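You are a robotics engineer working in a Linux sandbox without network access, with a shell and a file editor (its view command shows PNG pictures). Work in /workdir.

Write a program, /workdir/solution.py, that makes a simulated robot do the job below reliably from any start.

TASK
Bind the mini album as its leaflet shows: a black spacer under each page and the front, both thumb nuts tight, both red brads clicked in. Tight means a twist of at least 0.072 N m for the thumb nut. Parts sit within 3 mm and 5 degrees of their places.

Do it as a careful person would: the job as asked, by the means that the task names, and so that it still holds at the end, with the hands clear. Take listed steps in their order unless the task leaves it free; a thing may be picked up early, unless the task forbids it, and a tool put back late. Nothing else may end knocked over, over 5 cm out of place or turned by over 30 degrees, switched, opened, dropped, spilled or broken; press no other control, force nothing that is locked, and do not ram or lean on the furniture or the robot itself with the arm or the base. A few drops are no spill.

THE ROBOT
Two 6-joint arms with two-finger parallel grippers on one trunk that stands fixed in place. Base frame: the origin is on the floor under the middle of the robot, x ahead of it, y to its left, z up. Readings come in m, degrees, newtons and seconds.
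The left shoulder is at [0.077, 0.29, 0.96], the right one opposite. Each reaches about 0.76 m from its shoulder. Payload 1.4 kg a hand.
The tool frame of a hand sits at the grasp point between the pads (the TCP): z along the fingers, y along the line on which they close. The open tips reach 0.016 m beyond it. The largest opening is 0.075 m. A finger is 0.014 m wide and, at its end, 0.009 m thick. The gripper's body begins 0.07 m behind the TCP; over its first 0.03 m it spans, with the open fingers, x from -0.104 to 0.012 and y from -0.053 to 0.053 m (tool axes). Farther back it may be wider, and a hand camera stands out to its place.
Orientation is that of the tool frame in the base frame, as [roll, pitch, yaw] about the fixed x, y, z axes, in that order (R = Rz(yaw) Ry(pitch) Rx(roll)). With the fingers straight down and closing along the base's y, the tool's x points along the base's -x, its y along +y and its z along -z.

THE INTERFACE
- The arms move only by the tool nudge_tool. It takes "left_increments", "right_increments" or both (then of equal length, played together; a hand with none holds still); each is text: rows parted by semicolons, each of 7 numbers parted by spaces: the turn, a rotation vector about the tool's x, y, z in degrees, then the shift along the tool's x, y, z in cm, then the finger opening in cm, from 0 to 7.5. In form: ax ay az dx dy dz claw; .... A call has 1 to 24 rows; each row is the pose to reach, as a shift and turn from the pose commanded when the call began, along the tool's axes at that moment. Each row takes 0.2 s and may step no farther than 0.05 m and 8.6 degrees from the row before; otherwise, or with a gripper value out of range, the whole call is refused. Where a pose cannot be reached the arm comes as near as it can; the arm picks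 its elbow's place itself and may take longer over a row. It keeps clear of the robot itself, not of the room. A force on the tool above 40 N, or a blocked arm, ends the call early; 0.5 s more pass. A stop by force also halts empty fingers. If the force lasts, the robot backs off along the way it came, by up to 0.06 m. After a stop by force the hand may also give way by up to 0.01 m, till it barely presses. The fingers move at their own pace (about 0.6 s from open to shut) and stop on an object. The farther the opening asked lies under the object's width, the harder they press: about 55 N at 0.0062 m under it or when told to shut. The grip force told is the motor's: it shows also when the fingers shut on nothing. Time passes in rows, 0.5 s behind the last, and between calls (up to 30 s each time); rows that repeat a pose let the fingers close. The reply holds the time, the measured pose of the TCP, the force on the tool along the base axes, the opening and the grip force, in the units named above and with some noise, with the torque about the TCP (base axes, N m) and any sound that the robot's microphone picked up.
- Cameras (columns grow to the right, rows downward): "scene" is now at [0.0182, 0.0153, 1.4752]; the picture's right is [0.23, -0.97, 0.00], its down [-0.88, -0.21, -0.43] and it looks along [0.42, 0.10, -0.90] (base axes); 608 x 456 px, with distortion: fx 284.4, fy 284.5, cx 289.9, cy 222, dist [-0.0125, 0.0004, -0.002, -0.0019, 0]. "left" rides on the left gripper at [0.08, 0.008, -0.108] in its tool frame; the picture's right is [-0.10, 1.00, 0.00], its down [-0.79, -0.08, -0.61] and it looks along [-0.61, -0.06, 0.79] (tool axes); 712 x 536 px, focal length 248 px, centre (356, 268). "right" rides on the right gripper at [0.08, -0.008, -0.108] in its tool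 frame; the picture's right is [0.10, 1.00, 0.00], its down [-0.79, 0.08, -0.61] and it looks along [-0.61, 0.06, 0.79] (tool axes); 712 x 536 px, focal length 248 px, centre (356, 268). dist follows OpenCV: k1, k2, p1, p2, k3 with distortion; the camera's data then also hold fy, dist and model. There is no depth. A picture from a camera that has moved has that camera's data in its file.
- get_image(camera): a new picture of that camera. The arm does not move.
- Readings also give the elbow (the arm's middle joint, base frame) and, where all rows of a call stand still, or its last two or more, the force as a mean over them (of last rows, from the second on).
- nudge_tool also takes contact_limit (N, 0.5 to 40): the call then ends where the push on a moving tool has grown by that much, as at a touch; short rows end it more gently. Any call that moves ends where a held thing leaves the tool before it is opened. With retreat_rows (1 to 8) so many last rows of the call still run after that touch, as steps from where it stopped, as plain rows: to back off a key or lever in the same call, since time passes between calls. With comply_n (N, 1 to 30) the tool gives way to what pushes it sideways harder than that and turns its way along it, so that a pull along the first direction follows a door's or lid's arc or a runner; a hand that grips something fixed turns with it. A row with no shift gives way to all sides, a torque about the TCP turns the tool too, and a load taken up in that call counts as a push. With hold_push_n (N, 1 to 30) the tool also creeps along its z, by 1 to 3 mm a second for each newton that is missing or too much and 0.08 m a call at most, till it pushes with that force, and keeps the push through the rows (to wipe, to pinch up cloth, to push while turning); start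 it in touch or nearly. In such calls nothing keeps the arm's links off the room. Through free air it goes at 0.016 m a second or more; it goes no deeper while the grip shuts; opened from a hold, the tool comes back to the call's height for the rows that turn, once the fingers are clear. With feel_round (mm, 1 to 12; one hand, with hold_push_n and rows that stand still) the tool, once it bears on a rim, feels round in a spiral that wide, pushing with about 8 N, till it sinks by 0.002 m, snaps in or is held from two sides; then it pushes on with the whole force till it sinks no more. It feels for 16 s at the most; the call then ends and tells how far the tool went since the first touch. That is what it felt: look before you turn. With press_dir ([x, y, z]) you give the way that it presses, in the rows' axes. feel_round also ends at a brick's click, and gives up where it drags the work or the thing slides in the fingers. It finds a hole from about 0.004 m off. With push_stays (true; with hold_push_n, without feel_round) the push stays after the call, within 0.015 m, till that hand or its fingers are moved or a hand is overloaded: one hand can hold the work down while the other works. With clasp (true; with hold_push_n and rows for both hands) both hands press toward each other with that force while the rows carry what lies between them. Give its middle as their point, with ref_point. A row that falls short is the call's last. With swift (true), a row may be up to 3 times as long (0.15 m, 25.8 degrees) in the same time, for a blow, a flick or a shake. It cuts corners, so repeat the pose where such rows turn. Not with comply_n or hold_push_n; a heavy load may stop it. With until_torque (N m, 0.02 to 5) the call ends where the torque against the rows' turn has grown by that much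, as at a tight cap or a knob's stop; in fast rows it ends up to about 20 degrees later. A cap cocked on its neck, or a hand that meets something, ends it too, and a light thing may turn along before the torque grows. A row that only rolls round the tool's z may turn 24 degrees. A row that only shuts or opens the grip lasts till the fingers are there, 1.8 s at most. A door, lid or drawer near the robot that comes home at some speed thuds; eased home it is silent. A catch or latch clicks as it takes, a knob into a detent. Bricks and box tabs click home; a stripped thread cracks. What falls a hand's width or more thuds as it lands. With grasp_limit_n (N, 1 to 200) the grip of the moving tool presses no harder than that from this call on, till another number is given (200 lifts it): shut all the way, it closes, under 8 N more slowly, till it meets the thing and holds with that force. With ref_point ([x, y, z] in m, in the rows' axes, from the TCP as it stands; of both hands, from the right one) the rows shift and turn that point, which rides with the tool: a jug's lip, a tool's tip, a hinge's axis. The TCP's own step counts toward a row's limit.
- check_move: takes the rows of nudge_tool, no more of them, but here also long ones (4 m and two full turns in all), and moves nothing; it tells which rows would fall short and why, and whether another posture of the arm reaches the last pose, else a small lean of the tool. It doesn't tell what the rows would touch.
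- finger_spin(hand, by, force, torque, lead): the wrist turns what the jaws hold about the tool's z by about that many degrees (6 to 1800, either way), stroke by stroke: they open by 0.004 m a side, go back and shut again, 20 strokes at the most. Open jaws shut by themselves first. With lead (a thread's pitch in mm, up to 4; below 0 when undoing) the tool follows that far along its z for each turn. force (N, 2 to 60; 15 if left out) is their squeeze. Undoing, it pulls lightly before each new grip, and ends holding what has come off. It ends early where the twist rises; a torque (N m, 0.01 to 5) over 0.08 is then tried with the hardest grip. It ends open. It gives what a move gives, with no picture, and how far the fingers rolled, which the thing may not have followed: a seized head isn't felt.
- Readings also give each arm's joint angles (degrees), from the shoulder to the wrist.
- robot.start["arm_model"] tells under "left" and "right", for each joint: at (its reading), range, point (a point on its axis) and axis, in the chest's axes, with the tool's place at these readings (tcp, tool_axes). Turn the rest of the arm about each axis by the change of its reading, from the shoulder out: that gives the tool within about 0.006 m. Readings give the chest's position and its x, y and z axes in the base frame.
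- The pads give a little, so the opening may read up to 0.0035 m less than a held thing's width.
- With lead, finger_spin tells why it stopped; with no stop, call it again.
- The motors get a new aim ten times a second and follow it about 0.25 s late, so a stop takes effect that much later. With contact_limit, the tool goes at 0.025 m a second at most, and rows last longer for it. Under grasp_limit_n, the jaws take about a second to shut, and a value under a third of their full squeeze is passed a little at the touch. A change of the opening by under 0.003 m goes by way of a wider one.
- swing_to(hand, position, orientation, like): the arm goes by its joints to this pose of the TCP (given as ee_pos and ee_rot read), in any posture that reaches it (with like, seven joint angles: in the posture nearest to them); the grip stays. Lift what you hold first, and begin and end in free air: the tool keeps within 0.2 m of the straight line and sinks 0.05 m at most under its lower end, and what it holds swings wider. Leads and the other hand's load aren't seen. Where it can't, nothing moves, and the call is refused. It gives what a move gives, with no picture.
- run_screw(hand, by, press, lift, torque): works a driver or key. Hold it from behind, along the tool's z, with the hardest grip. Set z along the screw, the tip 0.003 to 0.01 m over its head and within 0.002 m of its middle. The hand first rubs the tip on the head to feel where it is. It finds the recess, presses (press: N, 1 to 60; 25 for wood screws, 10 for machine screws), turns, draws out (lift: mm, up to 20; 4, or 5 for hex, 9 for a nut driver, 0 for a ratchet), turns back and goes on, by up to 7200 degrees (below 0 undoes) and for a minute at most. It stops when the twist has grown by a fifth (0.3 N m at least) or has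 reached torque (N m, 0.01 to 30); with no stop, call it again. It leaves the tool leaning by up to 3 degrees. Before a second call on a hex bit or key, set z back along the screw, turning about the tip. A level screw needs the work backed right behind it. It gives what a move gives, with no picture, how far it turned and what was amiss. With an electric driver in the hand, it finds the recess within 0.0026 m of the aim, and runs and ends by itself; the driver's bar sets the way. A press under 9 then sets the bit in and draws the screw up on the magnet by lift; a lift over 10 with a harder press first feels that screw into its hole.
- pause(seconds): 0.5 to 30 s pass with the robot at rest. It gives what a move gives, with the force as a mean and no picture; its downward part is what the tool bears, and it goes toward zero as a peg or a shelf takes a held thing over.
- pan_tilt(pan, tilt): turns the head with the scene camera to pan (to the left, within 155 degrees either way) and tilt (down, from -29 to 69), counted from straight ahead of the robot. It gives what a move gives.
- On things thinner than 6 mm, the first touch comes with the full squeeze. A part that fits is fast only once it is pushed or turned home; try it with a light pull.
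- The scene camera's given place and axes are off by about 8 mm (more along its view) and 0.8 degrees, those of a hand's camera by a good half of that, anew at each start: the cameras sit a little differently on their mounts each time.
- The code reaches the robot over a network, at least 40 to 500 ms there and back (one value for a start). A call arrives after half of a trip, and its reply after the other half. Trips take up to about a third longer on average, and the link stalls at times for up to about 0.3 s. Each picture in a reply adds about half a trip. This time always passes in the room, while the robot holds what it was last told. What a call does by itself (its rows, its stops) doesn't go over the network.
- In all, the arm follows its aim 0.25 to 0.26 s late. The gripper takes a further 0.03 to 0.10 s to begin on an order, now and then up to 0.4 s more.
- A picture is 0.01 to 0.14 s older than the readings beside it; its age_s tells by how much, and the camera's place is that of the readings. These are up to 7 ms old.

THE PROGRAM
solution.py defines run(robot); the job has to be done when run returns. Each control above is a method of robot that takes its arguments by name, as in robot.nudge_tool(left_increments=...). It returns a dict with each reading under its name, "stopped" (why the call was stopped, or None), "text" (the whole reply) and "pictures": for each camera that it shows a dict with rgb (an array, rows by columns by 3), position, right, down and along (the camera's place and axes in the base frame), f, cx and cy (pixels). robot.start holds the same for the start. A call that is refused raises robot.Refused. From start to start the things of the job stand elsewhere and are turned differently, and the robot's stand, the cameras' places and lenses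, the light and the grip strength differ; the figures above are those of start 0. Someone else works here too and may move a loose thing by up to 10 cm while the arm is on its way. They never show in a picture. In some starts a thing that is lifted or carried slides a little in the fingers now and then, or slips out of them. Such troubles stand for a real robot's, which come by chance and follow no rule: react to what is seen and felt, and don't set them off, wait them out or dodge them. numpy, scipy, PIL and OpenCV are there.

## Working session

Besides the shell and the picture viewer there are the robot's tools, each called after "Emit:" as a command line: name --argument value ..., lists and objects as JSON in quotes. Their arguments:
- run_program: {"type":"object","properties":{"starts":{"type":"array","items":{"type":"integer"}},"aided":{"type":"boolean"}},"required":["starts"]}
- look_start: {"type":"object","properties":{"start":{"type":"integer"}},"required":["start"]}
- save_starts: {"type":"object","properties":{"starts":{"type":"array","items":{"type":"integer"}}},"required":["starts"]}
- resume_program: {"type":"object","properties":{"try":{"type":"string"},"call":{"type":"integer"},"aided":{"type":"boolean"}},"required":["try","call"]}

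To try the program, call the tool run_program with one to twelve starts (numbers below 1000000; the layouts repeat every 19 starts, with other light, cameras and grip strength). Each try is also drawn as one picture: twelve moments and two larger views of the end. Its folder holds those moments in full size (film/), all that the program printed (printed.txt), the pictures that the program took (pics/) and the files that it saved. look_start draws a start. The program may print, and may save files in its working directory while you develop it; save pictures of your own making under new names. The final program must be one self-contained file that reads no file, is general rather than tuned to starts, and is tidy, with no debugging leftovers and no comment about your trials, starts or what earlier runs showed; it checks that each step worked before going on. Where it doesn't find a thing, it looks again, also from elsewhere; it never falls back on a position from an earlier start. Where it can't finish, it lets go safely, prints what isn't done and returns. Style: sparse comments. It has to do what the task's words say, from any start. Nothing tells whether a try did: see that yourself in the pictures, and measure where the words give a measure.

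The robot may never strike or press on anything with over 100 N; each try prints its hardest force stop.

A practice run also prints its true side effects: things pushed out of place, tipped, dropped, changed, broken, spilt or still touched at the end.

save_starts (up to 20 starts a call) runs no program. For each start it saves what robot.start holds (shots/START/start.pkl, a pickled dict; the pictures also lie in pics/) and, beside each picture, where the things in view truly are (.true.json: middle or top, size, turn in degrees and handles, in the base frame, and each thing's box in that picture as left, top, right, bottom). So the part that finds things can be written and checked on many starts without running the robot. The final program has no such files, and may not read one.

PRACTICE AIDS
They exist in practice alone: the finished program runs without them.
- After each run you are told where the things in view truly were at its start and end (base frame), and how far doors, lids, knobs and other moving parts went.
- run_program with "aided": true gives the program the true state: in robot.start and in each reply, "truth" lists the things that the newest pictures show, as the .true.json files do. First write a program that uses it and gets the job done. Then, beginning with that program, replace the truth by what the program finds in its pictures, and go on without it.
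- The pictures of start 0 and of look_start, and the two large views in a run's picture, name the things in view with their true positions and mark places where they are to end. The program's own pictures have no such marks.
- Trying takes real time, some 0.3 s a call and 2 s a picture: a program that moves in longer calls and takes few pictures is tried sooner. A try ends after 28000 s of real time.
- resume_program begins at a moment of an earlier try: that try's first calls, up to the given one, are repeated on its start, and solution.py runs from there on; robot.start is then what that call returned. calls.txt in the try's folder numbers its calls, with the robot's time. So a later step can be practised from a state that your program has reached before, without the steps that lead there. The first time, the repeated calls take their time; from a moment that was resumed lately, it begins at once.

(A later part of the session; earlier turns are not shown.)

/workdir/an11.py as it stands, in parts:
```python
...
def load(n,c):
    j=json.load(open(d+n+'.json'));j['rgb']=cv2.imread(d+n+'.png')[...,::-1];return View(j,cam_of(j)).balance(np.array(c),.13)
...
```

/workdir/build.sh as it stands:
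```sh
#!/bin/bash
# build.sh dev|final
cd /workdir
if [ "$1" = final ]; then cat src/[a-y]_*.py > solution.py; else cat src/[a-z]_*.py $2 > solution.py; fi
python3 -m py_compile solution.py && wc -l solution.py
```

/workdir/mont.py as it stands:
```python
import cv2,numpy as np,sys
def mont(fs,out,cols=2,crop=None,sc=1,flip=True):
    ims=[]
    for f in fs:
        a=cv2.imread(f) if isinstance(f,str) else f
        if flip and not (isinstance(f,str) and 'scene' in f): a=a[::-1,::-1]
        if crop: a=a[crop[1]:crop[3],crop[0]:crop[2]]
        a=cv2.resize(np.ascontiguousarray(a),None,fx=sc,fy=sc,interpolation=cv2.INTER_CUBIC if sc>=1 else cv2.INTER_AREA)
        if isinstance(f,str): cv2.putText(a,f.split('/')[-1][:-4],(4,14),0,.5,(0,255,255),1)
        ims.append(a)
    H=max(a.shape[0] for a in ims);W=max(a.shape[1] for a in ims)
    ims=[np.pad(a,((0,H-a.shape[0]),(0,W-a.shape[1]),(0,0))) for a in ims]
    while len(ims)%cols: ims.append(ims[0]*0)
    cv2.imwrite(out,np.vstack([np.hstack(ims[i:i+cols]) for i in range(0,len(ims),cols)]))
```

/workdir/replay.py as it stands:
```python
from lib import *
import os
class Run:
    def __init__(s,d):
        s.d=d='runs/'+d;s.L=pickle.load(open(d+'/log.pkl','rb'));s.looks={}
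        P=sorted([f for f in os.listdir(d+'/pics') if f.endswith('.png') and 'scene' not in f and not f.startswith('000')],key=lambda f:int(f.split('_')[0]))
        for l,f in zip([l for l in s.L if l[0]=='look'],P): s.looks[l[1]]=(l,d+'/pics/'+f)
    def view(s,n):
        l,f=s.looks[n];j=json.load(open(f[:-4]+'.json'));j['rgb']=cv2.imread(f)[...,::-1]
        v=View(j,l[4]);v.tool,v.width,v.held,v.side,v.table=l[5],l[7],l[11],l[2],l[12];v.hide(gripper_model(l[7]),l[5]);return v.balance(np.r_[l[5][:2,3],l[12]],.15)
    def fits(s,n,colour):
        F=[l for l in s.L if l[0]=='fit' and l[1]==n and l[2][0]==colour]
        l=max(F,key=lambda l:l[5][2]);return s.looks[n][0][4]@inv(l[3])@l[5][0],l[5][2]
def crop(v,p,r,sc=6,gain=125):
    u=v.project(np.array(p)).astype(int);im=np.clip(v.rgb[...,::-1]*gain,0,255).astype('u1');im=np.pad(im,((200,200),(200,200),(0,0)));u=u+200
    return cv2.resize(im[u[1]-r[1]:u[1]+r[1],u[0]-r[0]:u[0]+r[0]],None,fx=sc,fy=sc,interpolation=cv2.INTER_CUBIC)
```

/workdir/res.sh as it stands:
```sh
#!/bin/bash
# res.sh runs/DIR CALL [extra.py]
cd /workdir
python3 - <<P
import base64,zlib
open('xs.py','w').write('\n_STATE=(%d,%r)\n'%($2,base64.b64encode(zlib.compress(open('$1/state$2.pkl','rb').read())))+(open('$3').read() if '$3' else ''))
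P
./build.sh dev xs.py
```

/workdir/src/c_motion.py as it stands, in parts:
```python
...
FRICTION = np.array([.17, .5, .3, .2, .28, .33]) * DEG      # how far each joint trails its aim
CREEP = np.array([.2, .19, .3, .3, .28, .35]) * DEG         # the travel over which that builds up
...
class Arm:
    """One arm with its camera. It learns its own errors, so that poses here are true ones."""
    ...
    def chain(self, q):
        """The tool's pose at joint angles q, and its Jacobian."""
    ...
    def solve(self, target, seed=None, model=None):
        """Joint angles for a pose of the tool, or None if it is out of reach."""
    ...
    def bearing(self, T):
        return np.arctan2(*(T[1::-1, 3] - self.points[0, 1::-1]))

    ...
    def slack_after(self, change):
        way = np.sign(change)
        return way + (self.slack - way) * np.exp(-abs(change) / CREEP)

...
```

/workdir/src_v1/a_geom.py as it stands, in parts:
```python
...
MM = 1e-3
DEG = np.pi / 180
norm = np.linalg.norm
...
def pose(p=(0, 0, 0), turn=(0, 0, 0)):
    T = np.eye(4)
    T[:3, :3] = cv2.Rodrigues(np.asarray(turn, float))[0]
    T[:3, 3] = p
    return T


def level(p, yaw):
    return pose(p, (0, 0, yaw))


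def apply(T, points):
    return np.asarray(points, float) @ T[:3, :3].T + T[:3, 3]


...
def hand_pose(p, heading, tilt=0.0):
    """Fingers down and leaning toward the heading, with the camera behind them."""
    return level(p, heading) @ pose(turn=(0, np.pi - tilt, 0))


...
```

View /workdir/v/a.png

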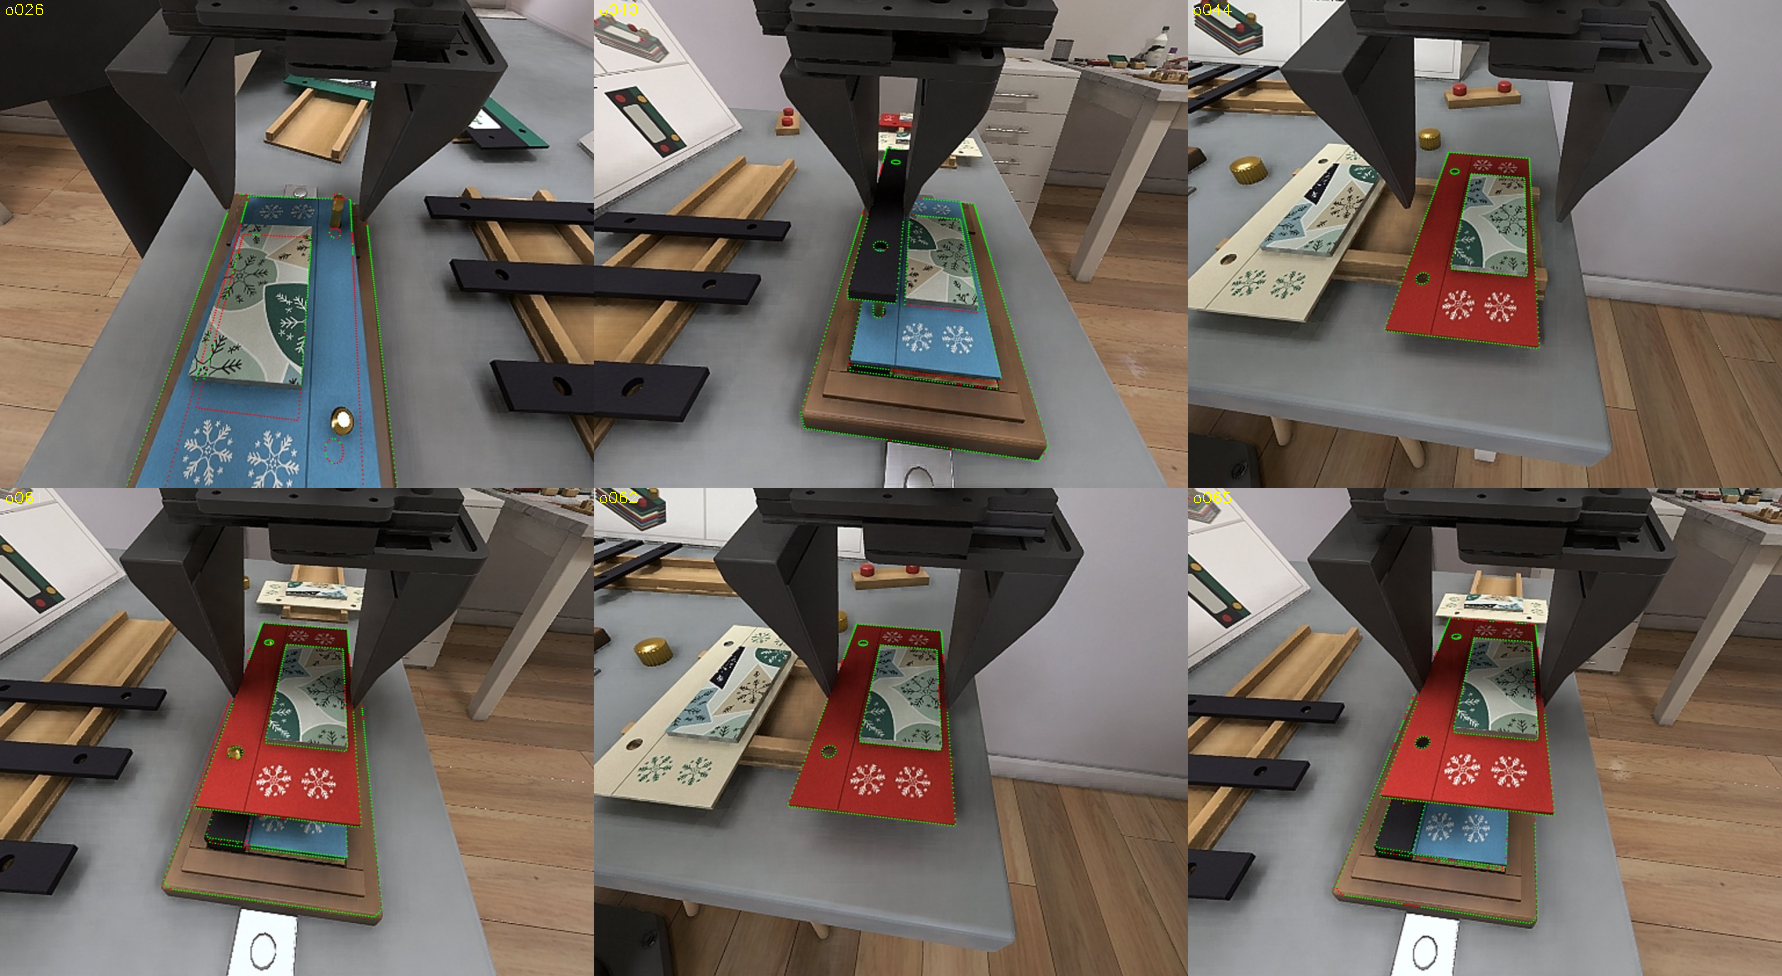

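```bash
cd /workdir && for s in 3 7; do grep -v "TEXT\|learn\|walnut" runs/009_start$s/trace.txt | grep -B6 "lies_home ->" | grep -v "^--" | awk '/check/{c=$0} /go ->/{g[n++]=$0} / o[0-9]+ /{o=$0} /lies_home/{print substr(g[0],10,100); if(n>2)print "   2nd", substr(g[1],10,100); print "        ",substr(o,12,70),$4; n=0}' | sed 's/go -> \[[^]]*\]//'; done; cat > an23.py <<'E'
from replay import *
ims=[]
for d,n in(('009_start7',3),('009_start7',5),('009_start7',8),('009_start3',3),('009_start3',10),('009_start3',8)):
    r=Run(d);v=r.view(n);T,sc=r.fits(n,'walnut')
    k=max((-1,1),key=lambda s:-norm(apply(T,(s*.04,.0206,.02))-v.camera[:3,3]))
    ims.append(crop(v,apply(T,(k*.04,.0206,.02)),(24,48),6))
mont(ims,'v/a.png',6)
E
python3 an23.py
```

```text
o -> [393.   2. 790.] x1 off [-0.26 -1.26 20.54] [-0.61 -0.7   0.24] F [-2.9, -1.6, 11.2] w 15.0
   2nd o -> [393.   1. 790.] x1 off [ 0.23  1.29 -1.61] [0.01 0.49 0.33] F [-4.0, -2.3, 11.5] w 15.0
         o035 black 0.67 168 [ 0.95 -0.35 -0.24  1.17  1.    0.28]  True
o -> [379. -14. 790.] x1 off [ 0.32  0.3  -1.53] [ 0.07 -0.08  0.13] F [0.9, -1.4, 1.1] w 57.0
         o041 blue 0.88 356 [-0.24 -0.01  0.07  0.01  0.38  0.04]  True
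o -> [394.   1. 796.] x1 off [-0.52 -0.38  0.05] [0.02 0.28 0.14] F [0.9, -0.2, 0.9] w 15.1
         o051 black 0.89 183 [-0.07 -0.41  0.77  1.32 -0.03 -0.07]  True
o -> [380. -15. 796.] x1 off [-1.6  -0.25 -0.32] [ 0.47  0.1  -0.04] F [-4.9, -3.2, 0.3] w 56.6
         o060 red 0.85 360 [-0.77 -0.77 -0.06  0.3   0.37  0.33]  True
o -> [391.   3. 802.] x1 off [-0.03  0.02 10.64] [-0.07 -0.21  0.29] F [-1.9, -2.2, 5.7] w 14.6
   2nd o -> [391.   3. 802.] x1 off [ 0.33 -0.06  9.78] [ 0.01 -0.14  0.03] F [-3.0, -1.6, 11.8] w 14.6
         o067 black 0.31 173 [-0.13  2.33 -0.04  1.26  0.16  0.76]  False
o -> [381. -15. 801.] x1 off [-0.4  -0.26  8.87] [ 0.15 -0.1  -0.01] F [-0.3, -0.9, 4.6] w 56.9
   2nd o -> [380. -15. 801.] x1 off [-0.55 -0.08 -5.34] [-0.08 -0.15 -0.1 ] F [1.0, -0.6, 2.4] w 56.9
         o082 cream 0.89 363 [-0.37 -0.72 -0.66  0.27  1.15 -0.2 ]  True
o -> [394.   0. 808.] x1 off [-0.64 -0.56  4.84] [ 0.02 -0.11 -0.16] F [-0.8, -0.2, 3.7] w 15.0
   2nd o -> [393.  -0. 808.] x1 off [ 0.49 -0.51 -1.24] [-0.13 -0.17  0.11] F [0.5, -0.9, 2.6] w 15.0
         o088 black 0.86 185 [-0.46 -0.61  0.54 -0.45  0.82 -0.18]  True
o -> [380. -15. 808.] x1 off [0.91 0.79 4.22] [-0.2  -0.48  0.08] F [3.6, -2.2, 2.1] w 56.8
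   2nd o -> [381. -14. 808.] x1 off [-0.23 -0.21  1.27] [ 0.44  0.23 -0.05] F [-2.0, 2.4, 5.4] w 56.8
         o098 green 0.92 357 [-0.59  0.88 -2.6   1.13  1.02  0.05]  True
o -> [394.   0. 814.] x1 off [ 0.27 -1.15  4.01] [-0.37 -0.02  0.03] F [-1.1, 1.4, 2.5] w 14.9
   2nd o -> [394.  -1. 814.] x1 off [-0.09  0.19  3.2 ] [ 0.13 -0.13 -0.05] F [-0.3, -0.6, 3.3] w 14.9
         o104 black 0.8 197 [-5.18  0.51  7.45  3.46  0.43  0.23]  False
o -> [379. -14. 813.] x1 off [-0.45 -0.68  1.82] [-0.18 -0.15 -0.23] F [2.5, -3.9, 4.3] w 56.8
   2nd o -> [379. -15. 813.] x1 off [-0.01  0.11  0.52] [-0.02 -0.    0.1 ] F [-2.6, 2.2, 3.8] w 56.8
         o112 black 0.81 447 [ 0.12 -1.25 -1.08  2.14  1.2  -0.5 ]  True
o -> [380.  -2. 786.] x1 off [ 0.82 -0.5  23.12] [ 0.08 -0.38  0.05] F [-0.2, -0.4, 10.8] w 15.2
   2nd o -> [380.  -2. 786.] x1 off [ 1.58 -0.57 21.47] [-0.85 -1.13  0.32] F [-3.7, -0.7, 17.9] w 15.2
         o020 black 0.66 147 [-0.1  -0.01  0.66  1.85 -0.13 -0.65]  True
o -> [339.   8. 786.] x1 off [0.88 0.57 6.56] [-0.41 -0.21  0.13] F [-0.1, 1.0, 3.3] w 57.2
   2nd o -> [340.   9. 786.] x1 off [-0.07 -0.15  5.07] [ 0.14 -0.14 -0.07] F [-1.2, 0.0, 5.0] w 57.2
         o026 blue 0.34 483 [ 2.86  0.99  7.63  4.17  3.36 -0.01]  False
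o -> [380.  -2. 792.] x1 off [-0.5  -0.25  0.56] [-0.15  0.19 -0.25] F [-0.8, -0.1, 0.1] w 15.2
         o042 black 0.89 169 [-0.01  0.31 -0.23  0.46 -0.1  -0.14]  True
o -> [369. -20. 792.] x1 off [ 0.13  1.17 11.35] [ 0.41 -0.01  0.22] F [-1.6, -1.6, 6.4] w 56.9
   2nd o -> [369. -19. 792.] x1 off [ 0.14  0.04 10.54] [ 0.13 -0.15 -0.04] F [-1.5, -0.9, 12.9] w 56.9
         o068 red 0.91 359 [-1.43 -1.07  0.04  0.37  0.99  0.05]  True
o -> [381.  -4. 798.] x1 off [ 0.21 -0.47 -1.63] [-0.25  0.49  0.11] F [1.1, 0.8, 1.4] w 14.7
         o074 black 0.88 169 [ 0.33 -0.38 -0.59 -0.7   0.13  0.01]  True
o -> [368. -20. 798.] x1 off [-0.41 -0.09  0.32] [-0.22 -0.36 -0.02] F [-0.2, 0.3, 0.0] w 57.1
         o084 cream 0.92 338 [-0.37  0.08 -1.03 -0.32  2.7   0.05]  True
o -> [381.  -4. 804.] x1 off [ 0.56 -0.6   5.63] [-0.16  0.09  0.03] F [1.4, 1.3, 5.3] w 15.0
   2nd o -> [382.  -5. 804.] x1 off [0.2  0.3  5.03] [-0.06 -0.07  0.  ] F [1.8, 0.6, 8.1] w 15.0
         o092 black 0.63 180 [-3.9   0.2   4.45 -2.63 -0.9  -0.12]  False
o -> [404. -55. 804.] x1 off [-0.46  0.1   2.66] [ 0.1   0.25 -0.01] F [0.2, -1.3, 2.3] w 57.2
   2nd o -> [403. -55. 804.] x1 off [-0.02  0.29  0.36] [0.02 0.02 0.  ] F [-0.3, -0.5, 2.2] w 57.2
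         o106 green 0.93 300 [ 1.39  0.51 -1.7   0.04 -2.16  0.05]  True
o -> [383.  -5. 810.] x1 off [ 0.14 -0.48  0.9 ] [-0.04  0.05  0.01] F [0.3, -0.5, -0.1] w 15.1
         o117 black 0.88 179 [ 1.16 -1.22 -0.12  0.24 -0.85  0.17]  True
o -> [370. -21. 810.] x1 off [-1.16  0.99 -1.56] [ 0.3  -0.25 -0.13] F [-1.5, 2.5, 2.8] w 56.9
         o137 black 0.77 444 [-0.04 -0.21  1.99  6.37  0.38 -0.19]  False
```

View /workdir/v/a.png

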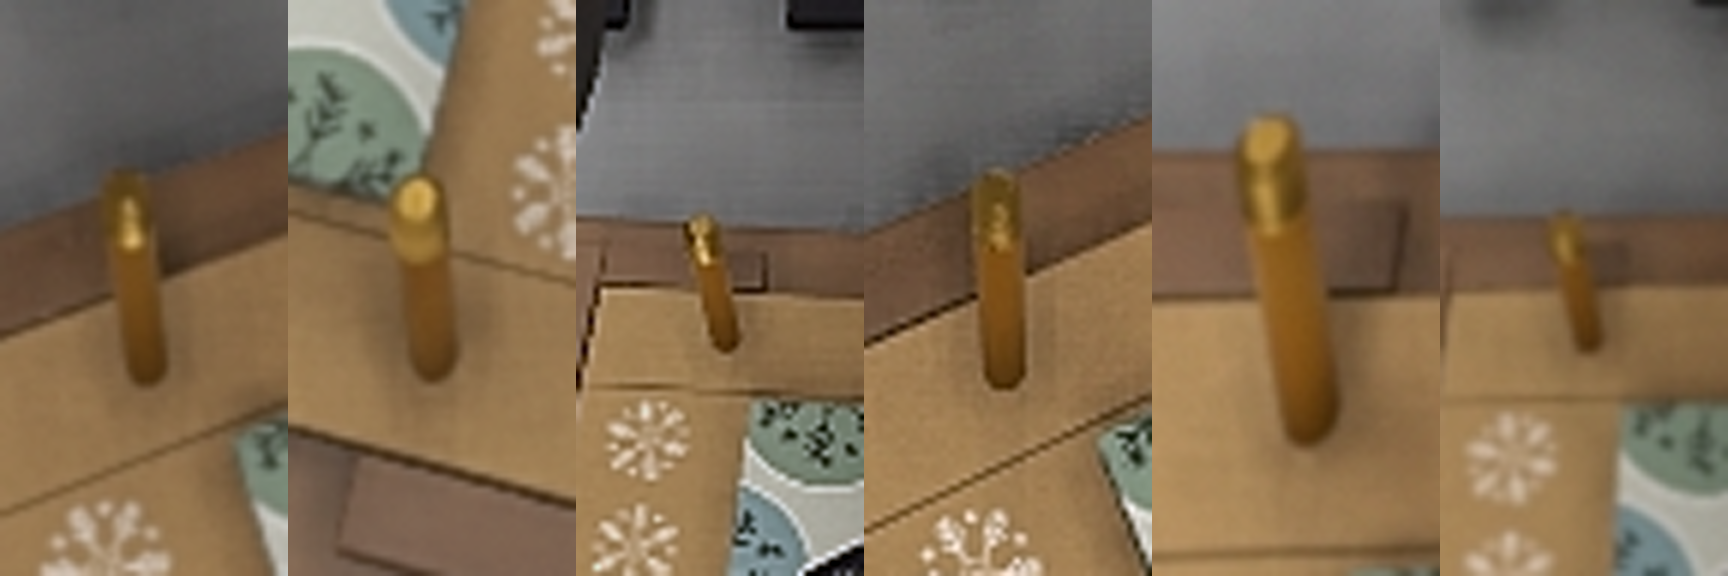

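```bash
cd /workdir
cat > an24.py <<'E'
from lib import *
class R:
    def __init__(s,n): s.start=pickle.load(open(f'shots/{n}/start.pkl','rb'))
al=level((.377,-.026,.7595),-45*DEG)
for h in('right','left'):
    a=Arm(R(3),h);print(h,a.low/DEG,a.high/DEG)
    for p in((-40,20.6),(40,20.6),(0,-8)):
        for z in(50,80,105):
            P=apply(al,np.array([*p,z])*MM);o=[]
            for d in(-90,0,90):
                q=a.solve(hand_pose(P,a.bearing(pose(P))+d*DEG));o.append(None if q is None else np.round(q/DEG))
            print(p,z,*o)
E
python3 an24.py; sed -n '/==== nut call 649/,/==== brad/p' runs/009_start7/trace.txt | cut -c1-130 | grep -v "walnut\|TEXT\|learn" | tail -22
```

```text
right [-148.  -88.    2.  -88.    2. -118.] [173. 118. 175.  88. 178. 118.]
(-40, 20.6) 50 [41. 45. 81. 54. 90. 84.] [46. 55. 62. 63. 90. -0.] [ 52.  45.  81.  54.  90. -84.]
(-40, 20.6) 80 [41. 43. 78. 59. 90. 84.] [46. 54. 58. 68. 90. -0.] [ 52.  43.  78.  59.  90. -84.]
(-40, 20.6) 105 [41. 41. 75. 64. 90. 84.] [46. 53. 54. 73. 90. -0.] [ 52.  41.  75.  64.  90. -84.]
(40, 20.6) 50 [30. 46. 79. 55. 90. 84.] [36. 57. 59. 64. 90. -0.] [ 42.  46.  79.  55.  90. -84.]
(40, 20.6) 80 [30. 44. 76. 60. 90. 84.] [36. 56. 55. 70. 90. -0.] [ 42.  44.  76.  60.  90. -84.]
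(40, 20.6) 105 [30. 43. 72. 65. 90. 84.] [36. 55. 50. 75. 90. -0.] [ 42.  43.  72.  65.  90. -84.]
(0, -8) 50 [35. 40. 91. 49. 90. 84.] [41. 48. 75. 57. 90. -0.] [ 47.  40.  91.  49.  90. -84.]
(0, -8) 80 [35. 37. 88. 55. 90. 84.] [41. 46. 72. 62. 90. -0.] [ 47.  37.  88.  55.  90. -84.]
(0, -8) 105 [35. 35. 85. 60. 90. 84.] [41. 45. 68. 67. 90. -0.] [ 47.  35.  85.  60.  90. -84.]
left [-148.  -88.    2.  -88.    2. -118.] [173. 118. 175.  88. 178. 118.]
(-40, 20.6) 50 [ 49.  40.  90.  50.  90. -84.] [43. 49. 73. 57. 90. -0.] [37. 40. 90. 50. 90. 84.]
(-40, 20.6) 80 [ 49.  38.  87.  56.  90. -84.] [43. 47. 70. 63. 90. -0.] [37. 38. 87. 56. 90. 84.]
(-40, 20.6) 105 [ 49.  36.  84.  60.  90. -84.] [43. 46. 67. 67. 90. -0.] [37. 36. 84. 60. 90. 84.]
(40, 20.6) 50 [ 48.  60.  54.  67.  90. -85.] None [38. 60. 54. 66. 90. 85.]
(40, 20.6) 80 [ 48.  59.  49.  72.  90. -85.] None [38. 59. 49. 72. 90. 85.]
(40, 20.6) 105 [ 48.  58.  44.  78.  90. -85.] None [38. 58. 44. 78. 90. 85.]
(0, -8) 50 [ 52.  49.  74.  57.  90. -84.] [47. 61. 52. 67. 90. -0.] [41. 49. 74. 57. 90. 84.]
(0, -8) 80 [ 52.  47.  71.  62.  90. -84.] [47. 59. 48. 73. 90. -0.] [41. 47. 71. 62. 90. 84.]
(0, -8) 105 [ 52.  45.  68.  67.  90. -84.] [47. 59. 42. 79. 90. -0.] [41. 45. 68. 67. 90. 84.]
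  958   grip -> w 16.7 f 30.3
  960   go -> [364. -30. 827.] x1 off [2.59 1.87 0.26] [ 0.08 -0.25 -0.01] F [2.2, 2.4, -0.4] w 16.7
  961   go -> [367. -28. 844.] x1 off [-0.48 -0.43 -0.59] [-0.24  0.27  0.02] F [-0.2, -0.4, -1.9] w 16.7
  962   go -> [413. -38. 844.] x1 off [-0.21  0.57  0.06] [0.06 0.01 0.06] F [3.2, 3.4, -1.3] w 16.7
  964   go -> [413. -38. 835.] x1 off [-1.2  -1.23 -2.13] [-0.37  0.5  -0.04] F [-0.9, -0.8, -0.4] w 16.7
  964     o165 brass 0.8 20 [-0.09 -0.   -0.86 -0.   -0.02  0.  ] 
  964   check -> [-0.33 -1.95 18.88 -1.17  0.44 44.12]
  967   go -> [413. -38. 825.] x3 off [-0.09  0.14  0.64] [0.08 0.06 0.05] F [-3.9, -4.1, -1.1] w 16.7
  967     o166 brass 0.95 20 [-0.04 -0.02 -0.64 -0.   -0.01  0.  ] 
  967   check -> [-0.82  0.42 10.76 -0.53  0.1  44.49]
  976   go -> [413. -38. 825.] x7 off [ 1.01 -0.23  1.42] [ 0.11 -0.04 -0.2 ] F [1.6, 1.8, -0.4] w 16.7
  976     o167 brass 0.95 20 [-0.06 -0.03 -1.12  0.   -0.01  0.  ] 
  976   check -> [ 0.83  0.29 11.51 -0.4   0.07 44.1 ]
  984   go -> [413. -38. 825.] x7 off [ 0.03 -0.49 -0.4 ] [-0.18  0.04  0.03] F [-0.7, -0.8, -0.9] w 16.7
  984     o168 brass 0.9 20 [-0.05 -0.01 -0.66 -0.   -0.01  0.  ] 
  984   check -> [ 0.42 -0.1  10.02 -0.65  0.02 44.43]
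  986   go -> [413. -38. 819.] x1 off [ 0.85 -0.73  4.24] [ 0.29 -0.1   0.  ] F [1.7, 2.1, 1.1] w 16.7
  986     o169 brass 1.0 20 [-0.01 -0.02 -0.59 -0.   -0.01  0.  ] 
  986   check -> [ 0.95 -0.07  8.48 -0.04  0.06 44.45]
 1061   grip -> w 26.3 f 0.9
 1062   go -> [417. -36. 833.] x1 off [ 1.58 -2.6  -9.11] [-0.99 -0.43 -0.02] F [-2.2, -1.2, -1.4] w 26.2
 1062  click_in ==== brad call 695
```

```bash
cd /workdir && sed -n '/==== spacer call 428/,/==== front/p' runs/009_start7/trace.txt | cut -c1-150 | grep -v "TEXT\|learn" | head -26; grep -h "sight ->" runs/009_start[37]/trace.txt | awk '{print $4,$5,$6,$7,$8,$9,$10,$11,$12}' | sed -n '1,46p' | paste - - | cut -c1-130
```

```text
  593  bind ==== spacer call 428
  593   plan -> spacer cost 11 right grip [-5.  0. 12.] tilt 20
  595    go -> [404. -53. 832.] x1 off [0.01 0.33 0.07] [-0.06 -0.07 -0.1 ] F [-1.8, -2.9, -1.3] w 36.4
  599    go -> [410. 131. 832.] x1 off [-0.52 -2.32 -2.54] [-0.01  0.64 -0.05] F [1.2, 2.0, -2.0] w 33.7
  600    go -> [410. 131. 821.] x1 off [-1.3  -0.11 -2.74] [0.01 0.37 0.19] F [0.9, 0.6, 0.7] w 33.7
  600      o107 black 0.99 168 [-0.07 -0.01  0.08 -0.03  0.1   0.  ] 
  600    sight -> True [416.  137.2 766. ] yaw 48.7 lean 1.0
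  603    go -> [412. 133. 792.] x2 off [-0.5  -0.85 -0.66] [-0.55  0.12  0.14] F [1.2, 1.5, 0.5] w 33.7
  603      o108 black 1.0 173 [-0.25  1.03  0.74  0.46  0.12  0.08] 
  603    sight -> True [415.  137.7 766.7] yaw 48.8 lean 0.9
  608    go -> [412. 134. 778.] x4 off [-0.24  0.92  3.15] [0.15 0.15 0.3 ] F [0.0, -0.1, -0.5] w 33.7
  610    grip -> w 0.0 f 18.5
  611    grip -> w 33.6 f 0.1
  611   take -> False
  611  bind ==== spacer call 441
  611   plan -> spacer cost 13 left grip [-4.  0. 12.] tilt 15
  613    go -> [413. 135. 854.] x1 off [-0.33 -0.32 -3.64] [-0.22  0.2   0.08] F [-5.0, -4.9, 0.2] w 33.6
  618    go -> [ 250. -370. 1000.] x1 off [-4.92  0.61  0.57] [ 0.01 -0.22  0.03] F [-1.2, 0.3, -0.7] w 33.6
  621    go -> [412. 135. 832.] x1 off [-2.11 -3.92 -4.97] [-0.15  0.76 -0.11] F [-7.1, 4.5, 0.3] w 33.9
  622    go -> [412. 135. 823.] x1 off [-1.62  1.18 -0.81] [ 0.05  0.42 -0.23] F [0.4, -0.9, -1.4] w 33.9
  622      o109 black 1.0 178 [ 0.02 -0.01 -0.02  0.07 -0.01  0.  ] 
  622    sight -> True [414.2 139.  764.5] yaw 48.9 lean 0.6
  625    go -> [411. 136. 790.] x2 off [-2.    1.77 -2.35] [0.14 0.27 0.14] F [-2.3, 0.3, 0.3] w 33.9
  625      o110 black 0.98 183 [0.01 0.99 0.15 0.13 0.11 0.11] 
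  625    sight -> True [413.5 139.7 764.7] yaw 49.0 lean 0.6
  628    go -> [411. 136. 776.] x2 off [ 0.52 -0.3  -0.25] [-0.01 -0.04 -0.24] F [0.8, 0.7, 0.2] w 33.9
True [540.6 26.4 768.9] yaw 39.7 lean 0.8 	True [541. 26.9 769.1] yaw 39.7 lean 1.0 
True [273.6 121.1 764.7] yaw -138.5 lean 0.6 	True [273.8 120.6 765. ] yaw -138.5 lean 0.6
True [507.5 59.3 769.5] yaw 39.7 lean 0.6 	True [507.9 59. 769.3] yaw 39.7 lean 0.4 
True [ 560.5 -188. 765.1] yaw 49.1 lean 0.8	True [ 560.4 -187.7 765.5] yaw 49.0 lean 0.9
True [478.3 95.9 770.7] yaw 39.4 lean 1.1 	True [478.4 96.7 770.2] yaw 39.3 lean 1.2 
True [ 491.1 -129.5 765.9] yaw 49.0 lean 0.6	True [ 490.8 -128.6 765.6] yaw 49.1 lean 0.7
True [447.1 133.6 768.6] yaw 39.7 lean 0.2 	True [446.5 132.2 769. ] yaw 39.6 lean 0.7
True [211.6 190.3 765.5] yaw -138.5 lean 0.4 	True [211.2 190.6 765.2] yaw -138.5 lean 0.7 
True [274.3 119.8 766. ] yaw -136.7 lean 0.8	True [274.6 119.2 766.1] yaw -136.8 lean 0.7 
True [416.2 168.4 767.8] yaw 39.5 lean 0.3 	True [416.1 168.2 768. ] yaw 39.5 lean 0.5
True [305.1 275.8 766.7] yaw -51.4 lean 1.6 	True [305.3 275. 767.2] yaw -51.3 lean 1.7 
True [558.3 12.5 766.6] yaw 48.7 lean 0.2 	True [558. 12.9 767.1] yaw 48.8 lean 0.3 
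True [253.2 106.2 765.6] yaw -152.9 lean 0.6 	True [251.1 106.7 765. ] yaw -152.7 lean 0.6
True [522.6 42. 765.6] yaw 48.7 lean 0.4 	True [522.6 44.1 767.8] yaw 48.8 lean 0.4 
True [ 574.7 -229.2 761.9] yaw 46.4 lean 0.6	True [ 573.8 -228.7 762.2] yaw 46.4 lean 0.5
True [ 574.3 -227.7 761.9] yaw 46.2 lean 0.7	True [ 573.9 -227.7 762.4] yaw 46.2 lean 0.4
True [486. 75.9 767.5] yaw 48.9 lean 0.6 	True [485.8 76.1 766.8] yaw 48.8 lean 0.3 
True [ 508.6 -165.3 762.4] yaw 46.5 lean 0.6	True [ 508.6 -165.8 762.5] yaw 46.4 lean 0.5
True [451.3 106. 766.1] yaw 49.0 lean 0.7 	True [451.5 105.9 766.1] yaw 49.0 lean 1.0 
True [206.6 184.8 763.6] yaw -152.8 lean 0.6 	True [206.8 185.1 763.9] yaw -152.8 lean 0.4 
True [251.7 106.6 765.5] yaw -152.5 lean 1.4 	True [252. 106.5 765.3] yaw -152.4 lean 1.3 
True [416. 137.2 766. ] yaw 48.7 lean 1.0	True [415. 137.7 766.7] yaw 48.8 lean 0.9 
True [414.2 139. 764.5] yaw 48.9 lean 0.6 	True [413.5 139.7 764.7] yaw 49.0 lean 0.6 
```

```bash
cd /workdir && cat > an25.py <<'E'
from lib import *
class R:
    def __init__(s,n): s.start=pickle.load(open(f'shots/{n}/start.pkl','rb'))
for s in (3,7):
  L=pickle.load(open(f'runs/009_start{s}/log.pkl','rb'));A={h:Arm(R(s),h) for h in('left','right')}
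  for hh in ('right','left'):
    a=A[hh];D=[];last=None
    for l in L:
        if l[0]=='sense' and l[1]==hh: prev,last=last,l
        if l[0]=='step' and l[1]==hh:
            _,h,q0,g,q1,s0=l;T0,Tg,T1=[a.chain(q)[0] for q in(q0,g,q1)]
            a.slack=s0;begin=q0+s0*FRICTION;aim=g+a.slack_after(g-q0)*FRICTION
            if norm(a.chain(q0)[1][:3]@(g-q0))<2*MM: aim=aim-.2*(aim-begin)
            free=last[6]>.07 or (last[6]>.024 and last[6]<.05) or min(T0[2,3],Tg[2,3])>.83
            J0,J1=a.chain(q0)[1],a.chain(q1)[1]
            D.append((free and norm((Tg-T0)[:3,3])<.07,(aim-begin)/DEG,(q1-q0)/DEG,(a.slack_after(q1-q0)-s0),(J1[2]-J0[2]),J1,(q1-g)/DEG,(g-q0)/DEG,s0))
    F=[d for d in D if d[0]];print(s,hh,len(F),'cart sd',np.std([d[5][:3]@d[6]*DEG*1e3 for d in F],0))
    E=np.zeros((len(F),6))
    for j in range(6):
        y=np.array([d[1][j]-d[2][j] for d in F]);X=np.array([[d[3][j],d[1][j],d[4][j]*10] for d in F])
        c=np.linalg.lstsq(X,y,rcond=None)[0];E[:,j]=y-X@c
        # residual against planned slack change
        r=np.array([d[6][j] for d in F]);X2=np.array([[(np.sign(d[7][j])-d[8][j])*(1-np.exp(-abs(d[7][j])*DEG/CREEP[j])),d[7][j],d[4][j]*10,1] for d in F]);c2=np.linalg.lstsq(X2,r,rcond=None)[0]
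        print('  J',j,c,'sd',round(r.std(),2),'->',round(E[:,j].std(),2),'| planned',c2,round((r-X2@c2).std(),2))
    print('  cart after',np.std([d[5][:3]@e*DEG*1e3 for d,e in zip(F,E)],0))
E
python3 an25.py
```

```text
3 right 85 cart sd [1.2  0.97 1.61]
  J 0 [0.12 0.01 0.  ] sd 0.1 -> 0.14 | planned [-0.04  0.02  0.    0.  ] 0.1
  J 1 [0.35 0.03 0.64] sd 0.27 -> 0.33 | planned [0.03 0.   0.18 0.02] 0.27
  J 2 [0.02 0.03 0.86] sd 0.51 -> 0.5 | planned [ 0.14 -0.01 -0.15  0.02] 0.49
  J 3 [ 0.03  0.03 -1.16] sd 0.4 -> 0.41 | planned [ 0.05 -0.02  0.71 -0.03] 0.4
  J 4 [0.1  0.02 0.21] sd 0.13 -> 0.15 | planned [ 0.07 -0.01  0.88 -0.  ] 0.12
  J 5 [ 0.08  0.   -2.22] sd 0.2 -> 0.21 | planned [0.1  0.   1.84 0.  ] 0.18
  cart after [1.17 1.07 1.99]
3 left 46 cart sd [1.54 1.14 1.62]
  J 0 [0.05 0.05 0.  ] sd 0.19 -> 0.16 | planned [ 0.07 -0.04  0.    0.02] 0.16
  J 1 [0.17 0.05 0.67] sd 0.57 -> 0.58 | planned [ 0.16 -0.03  0.57  0.03] 0.53
  J 2 [0.37 0.01 0.43] sd 0.7 -> 0.72 | planned [-0.17  0.   -0.43 -0.  ] 0.68
  J 3 [ 0.09  0.02 -0.97] sd 0.39 -> 0.4 | planned [ 0.01 -0.02  1.2  -0.06] 0.38
  J 4 [ 0.12  0.01 -0.64] sd 0.15 -> 0.16 | planned [ 0.07  0.    0.64 -0.02] 0.13
  J 5 [   0.18    0.03 -121.29] sd 2.47 -> 0.85 | planned [  0.12  -0.03 118.67   0.2 ] 0.84
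  cart after [2.24 2.03 2.45]
7 right 110 cart sd [1.33 1.2  3.06]
  J 0 [ 0.11 -0.01  0.  ] sd 0.09 -> 0.11 | planned [0.01 0.02 0.   0.02] 0.09
  J 1 [ 0.4   0.01 -0.58] sd 0.43 -> 0.47 | planned [0.03 0.   0.65 0.02] 0.42
  J 2 [-0.02  0.02  0.93] sd 0.66 -> 0.63 | planned [ 0.2  -0.01 -0.58  0.04] 0.62
  J 3 [-0.04  0.05 -1.69] sd 0.56 -> 0.53 | planned [ 0.14 -0.04  1.51 -0.05] 0.53
  J 4 [ 0.08  0.04 -1.13] sd 0.21 -> 0.26 | planned [ 0.02 -0.01  1.14  0.02] 0.2
  J 5 [  0.15   0.   -17.87] sd 0.2 -> 0.22 | planned [ 0.08 -0.   17.71  0.01] 0.18
  cart after [1.29 1.21 3.37]
7 left 17 cart sd [1.48 1.08 1.28]
  J 0 [0.12 0.01 0.  ] sd 0.11 -> 0.13 | planned [ 0.02 -0.    0.   -0.03] 0.11
  J 1 [ 0.38  0.   -1.77] sd 0.32 -> 0.26 | planned [0.09 0.   1.72 0.02] 0.27
  J 2 [-0.02  0.02  0.41] sd 0.47 -> 0.37 | planned [ 0.32 -0.02 -0.67  0.07] 0.37
  J 3 [ 0.02  0.02 -1.27] sd 0.29 -> 0.21 | planned [ 0.17 -0.02  1.52 -0.07] 0.21
  J 4 [ 0.21  0.   -1.33] sd 0.09 -> 0.12 | planned [0.03 0.   1.07 0.03] 0.08
  J 5 [ 0.11  0.01 16.46] sd 0.28 -> 0.24 | planned [  0.15  -0.   -16.71  -0.02] 0.23
  cart after [1.32 1.18 1.26]
```

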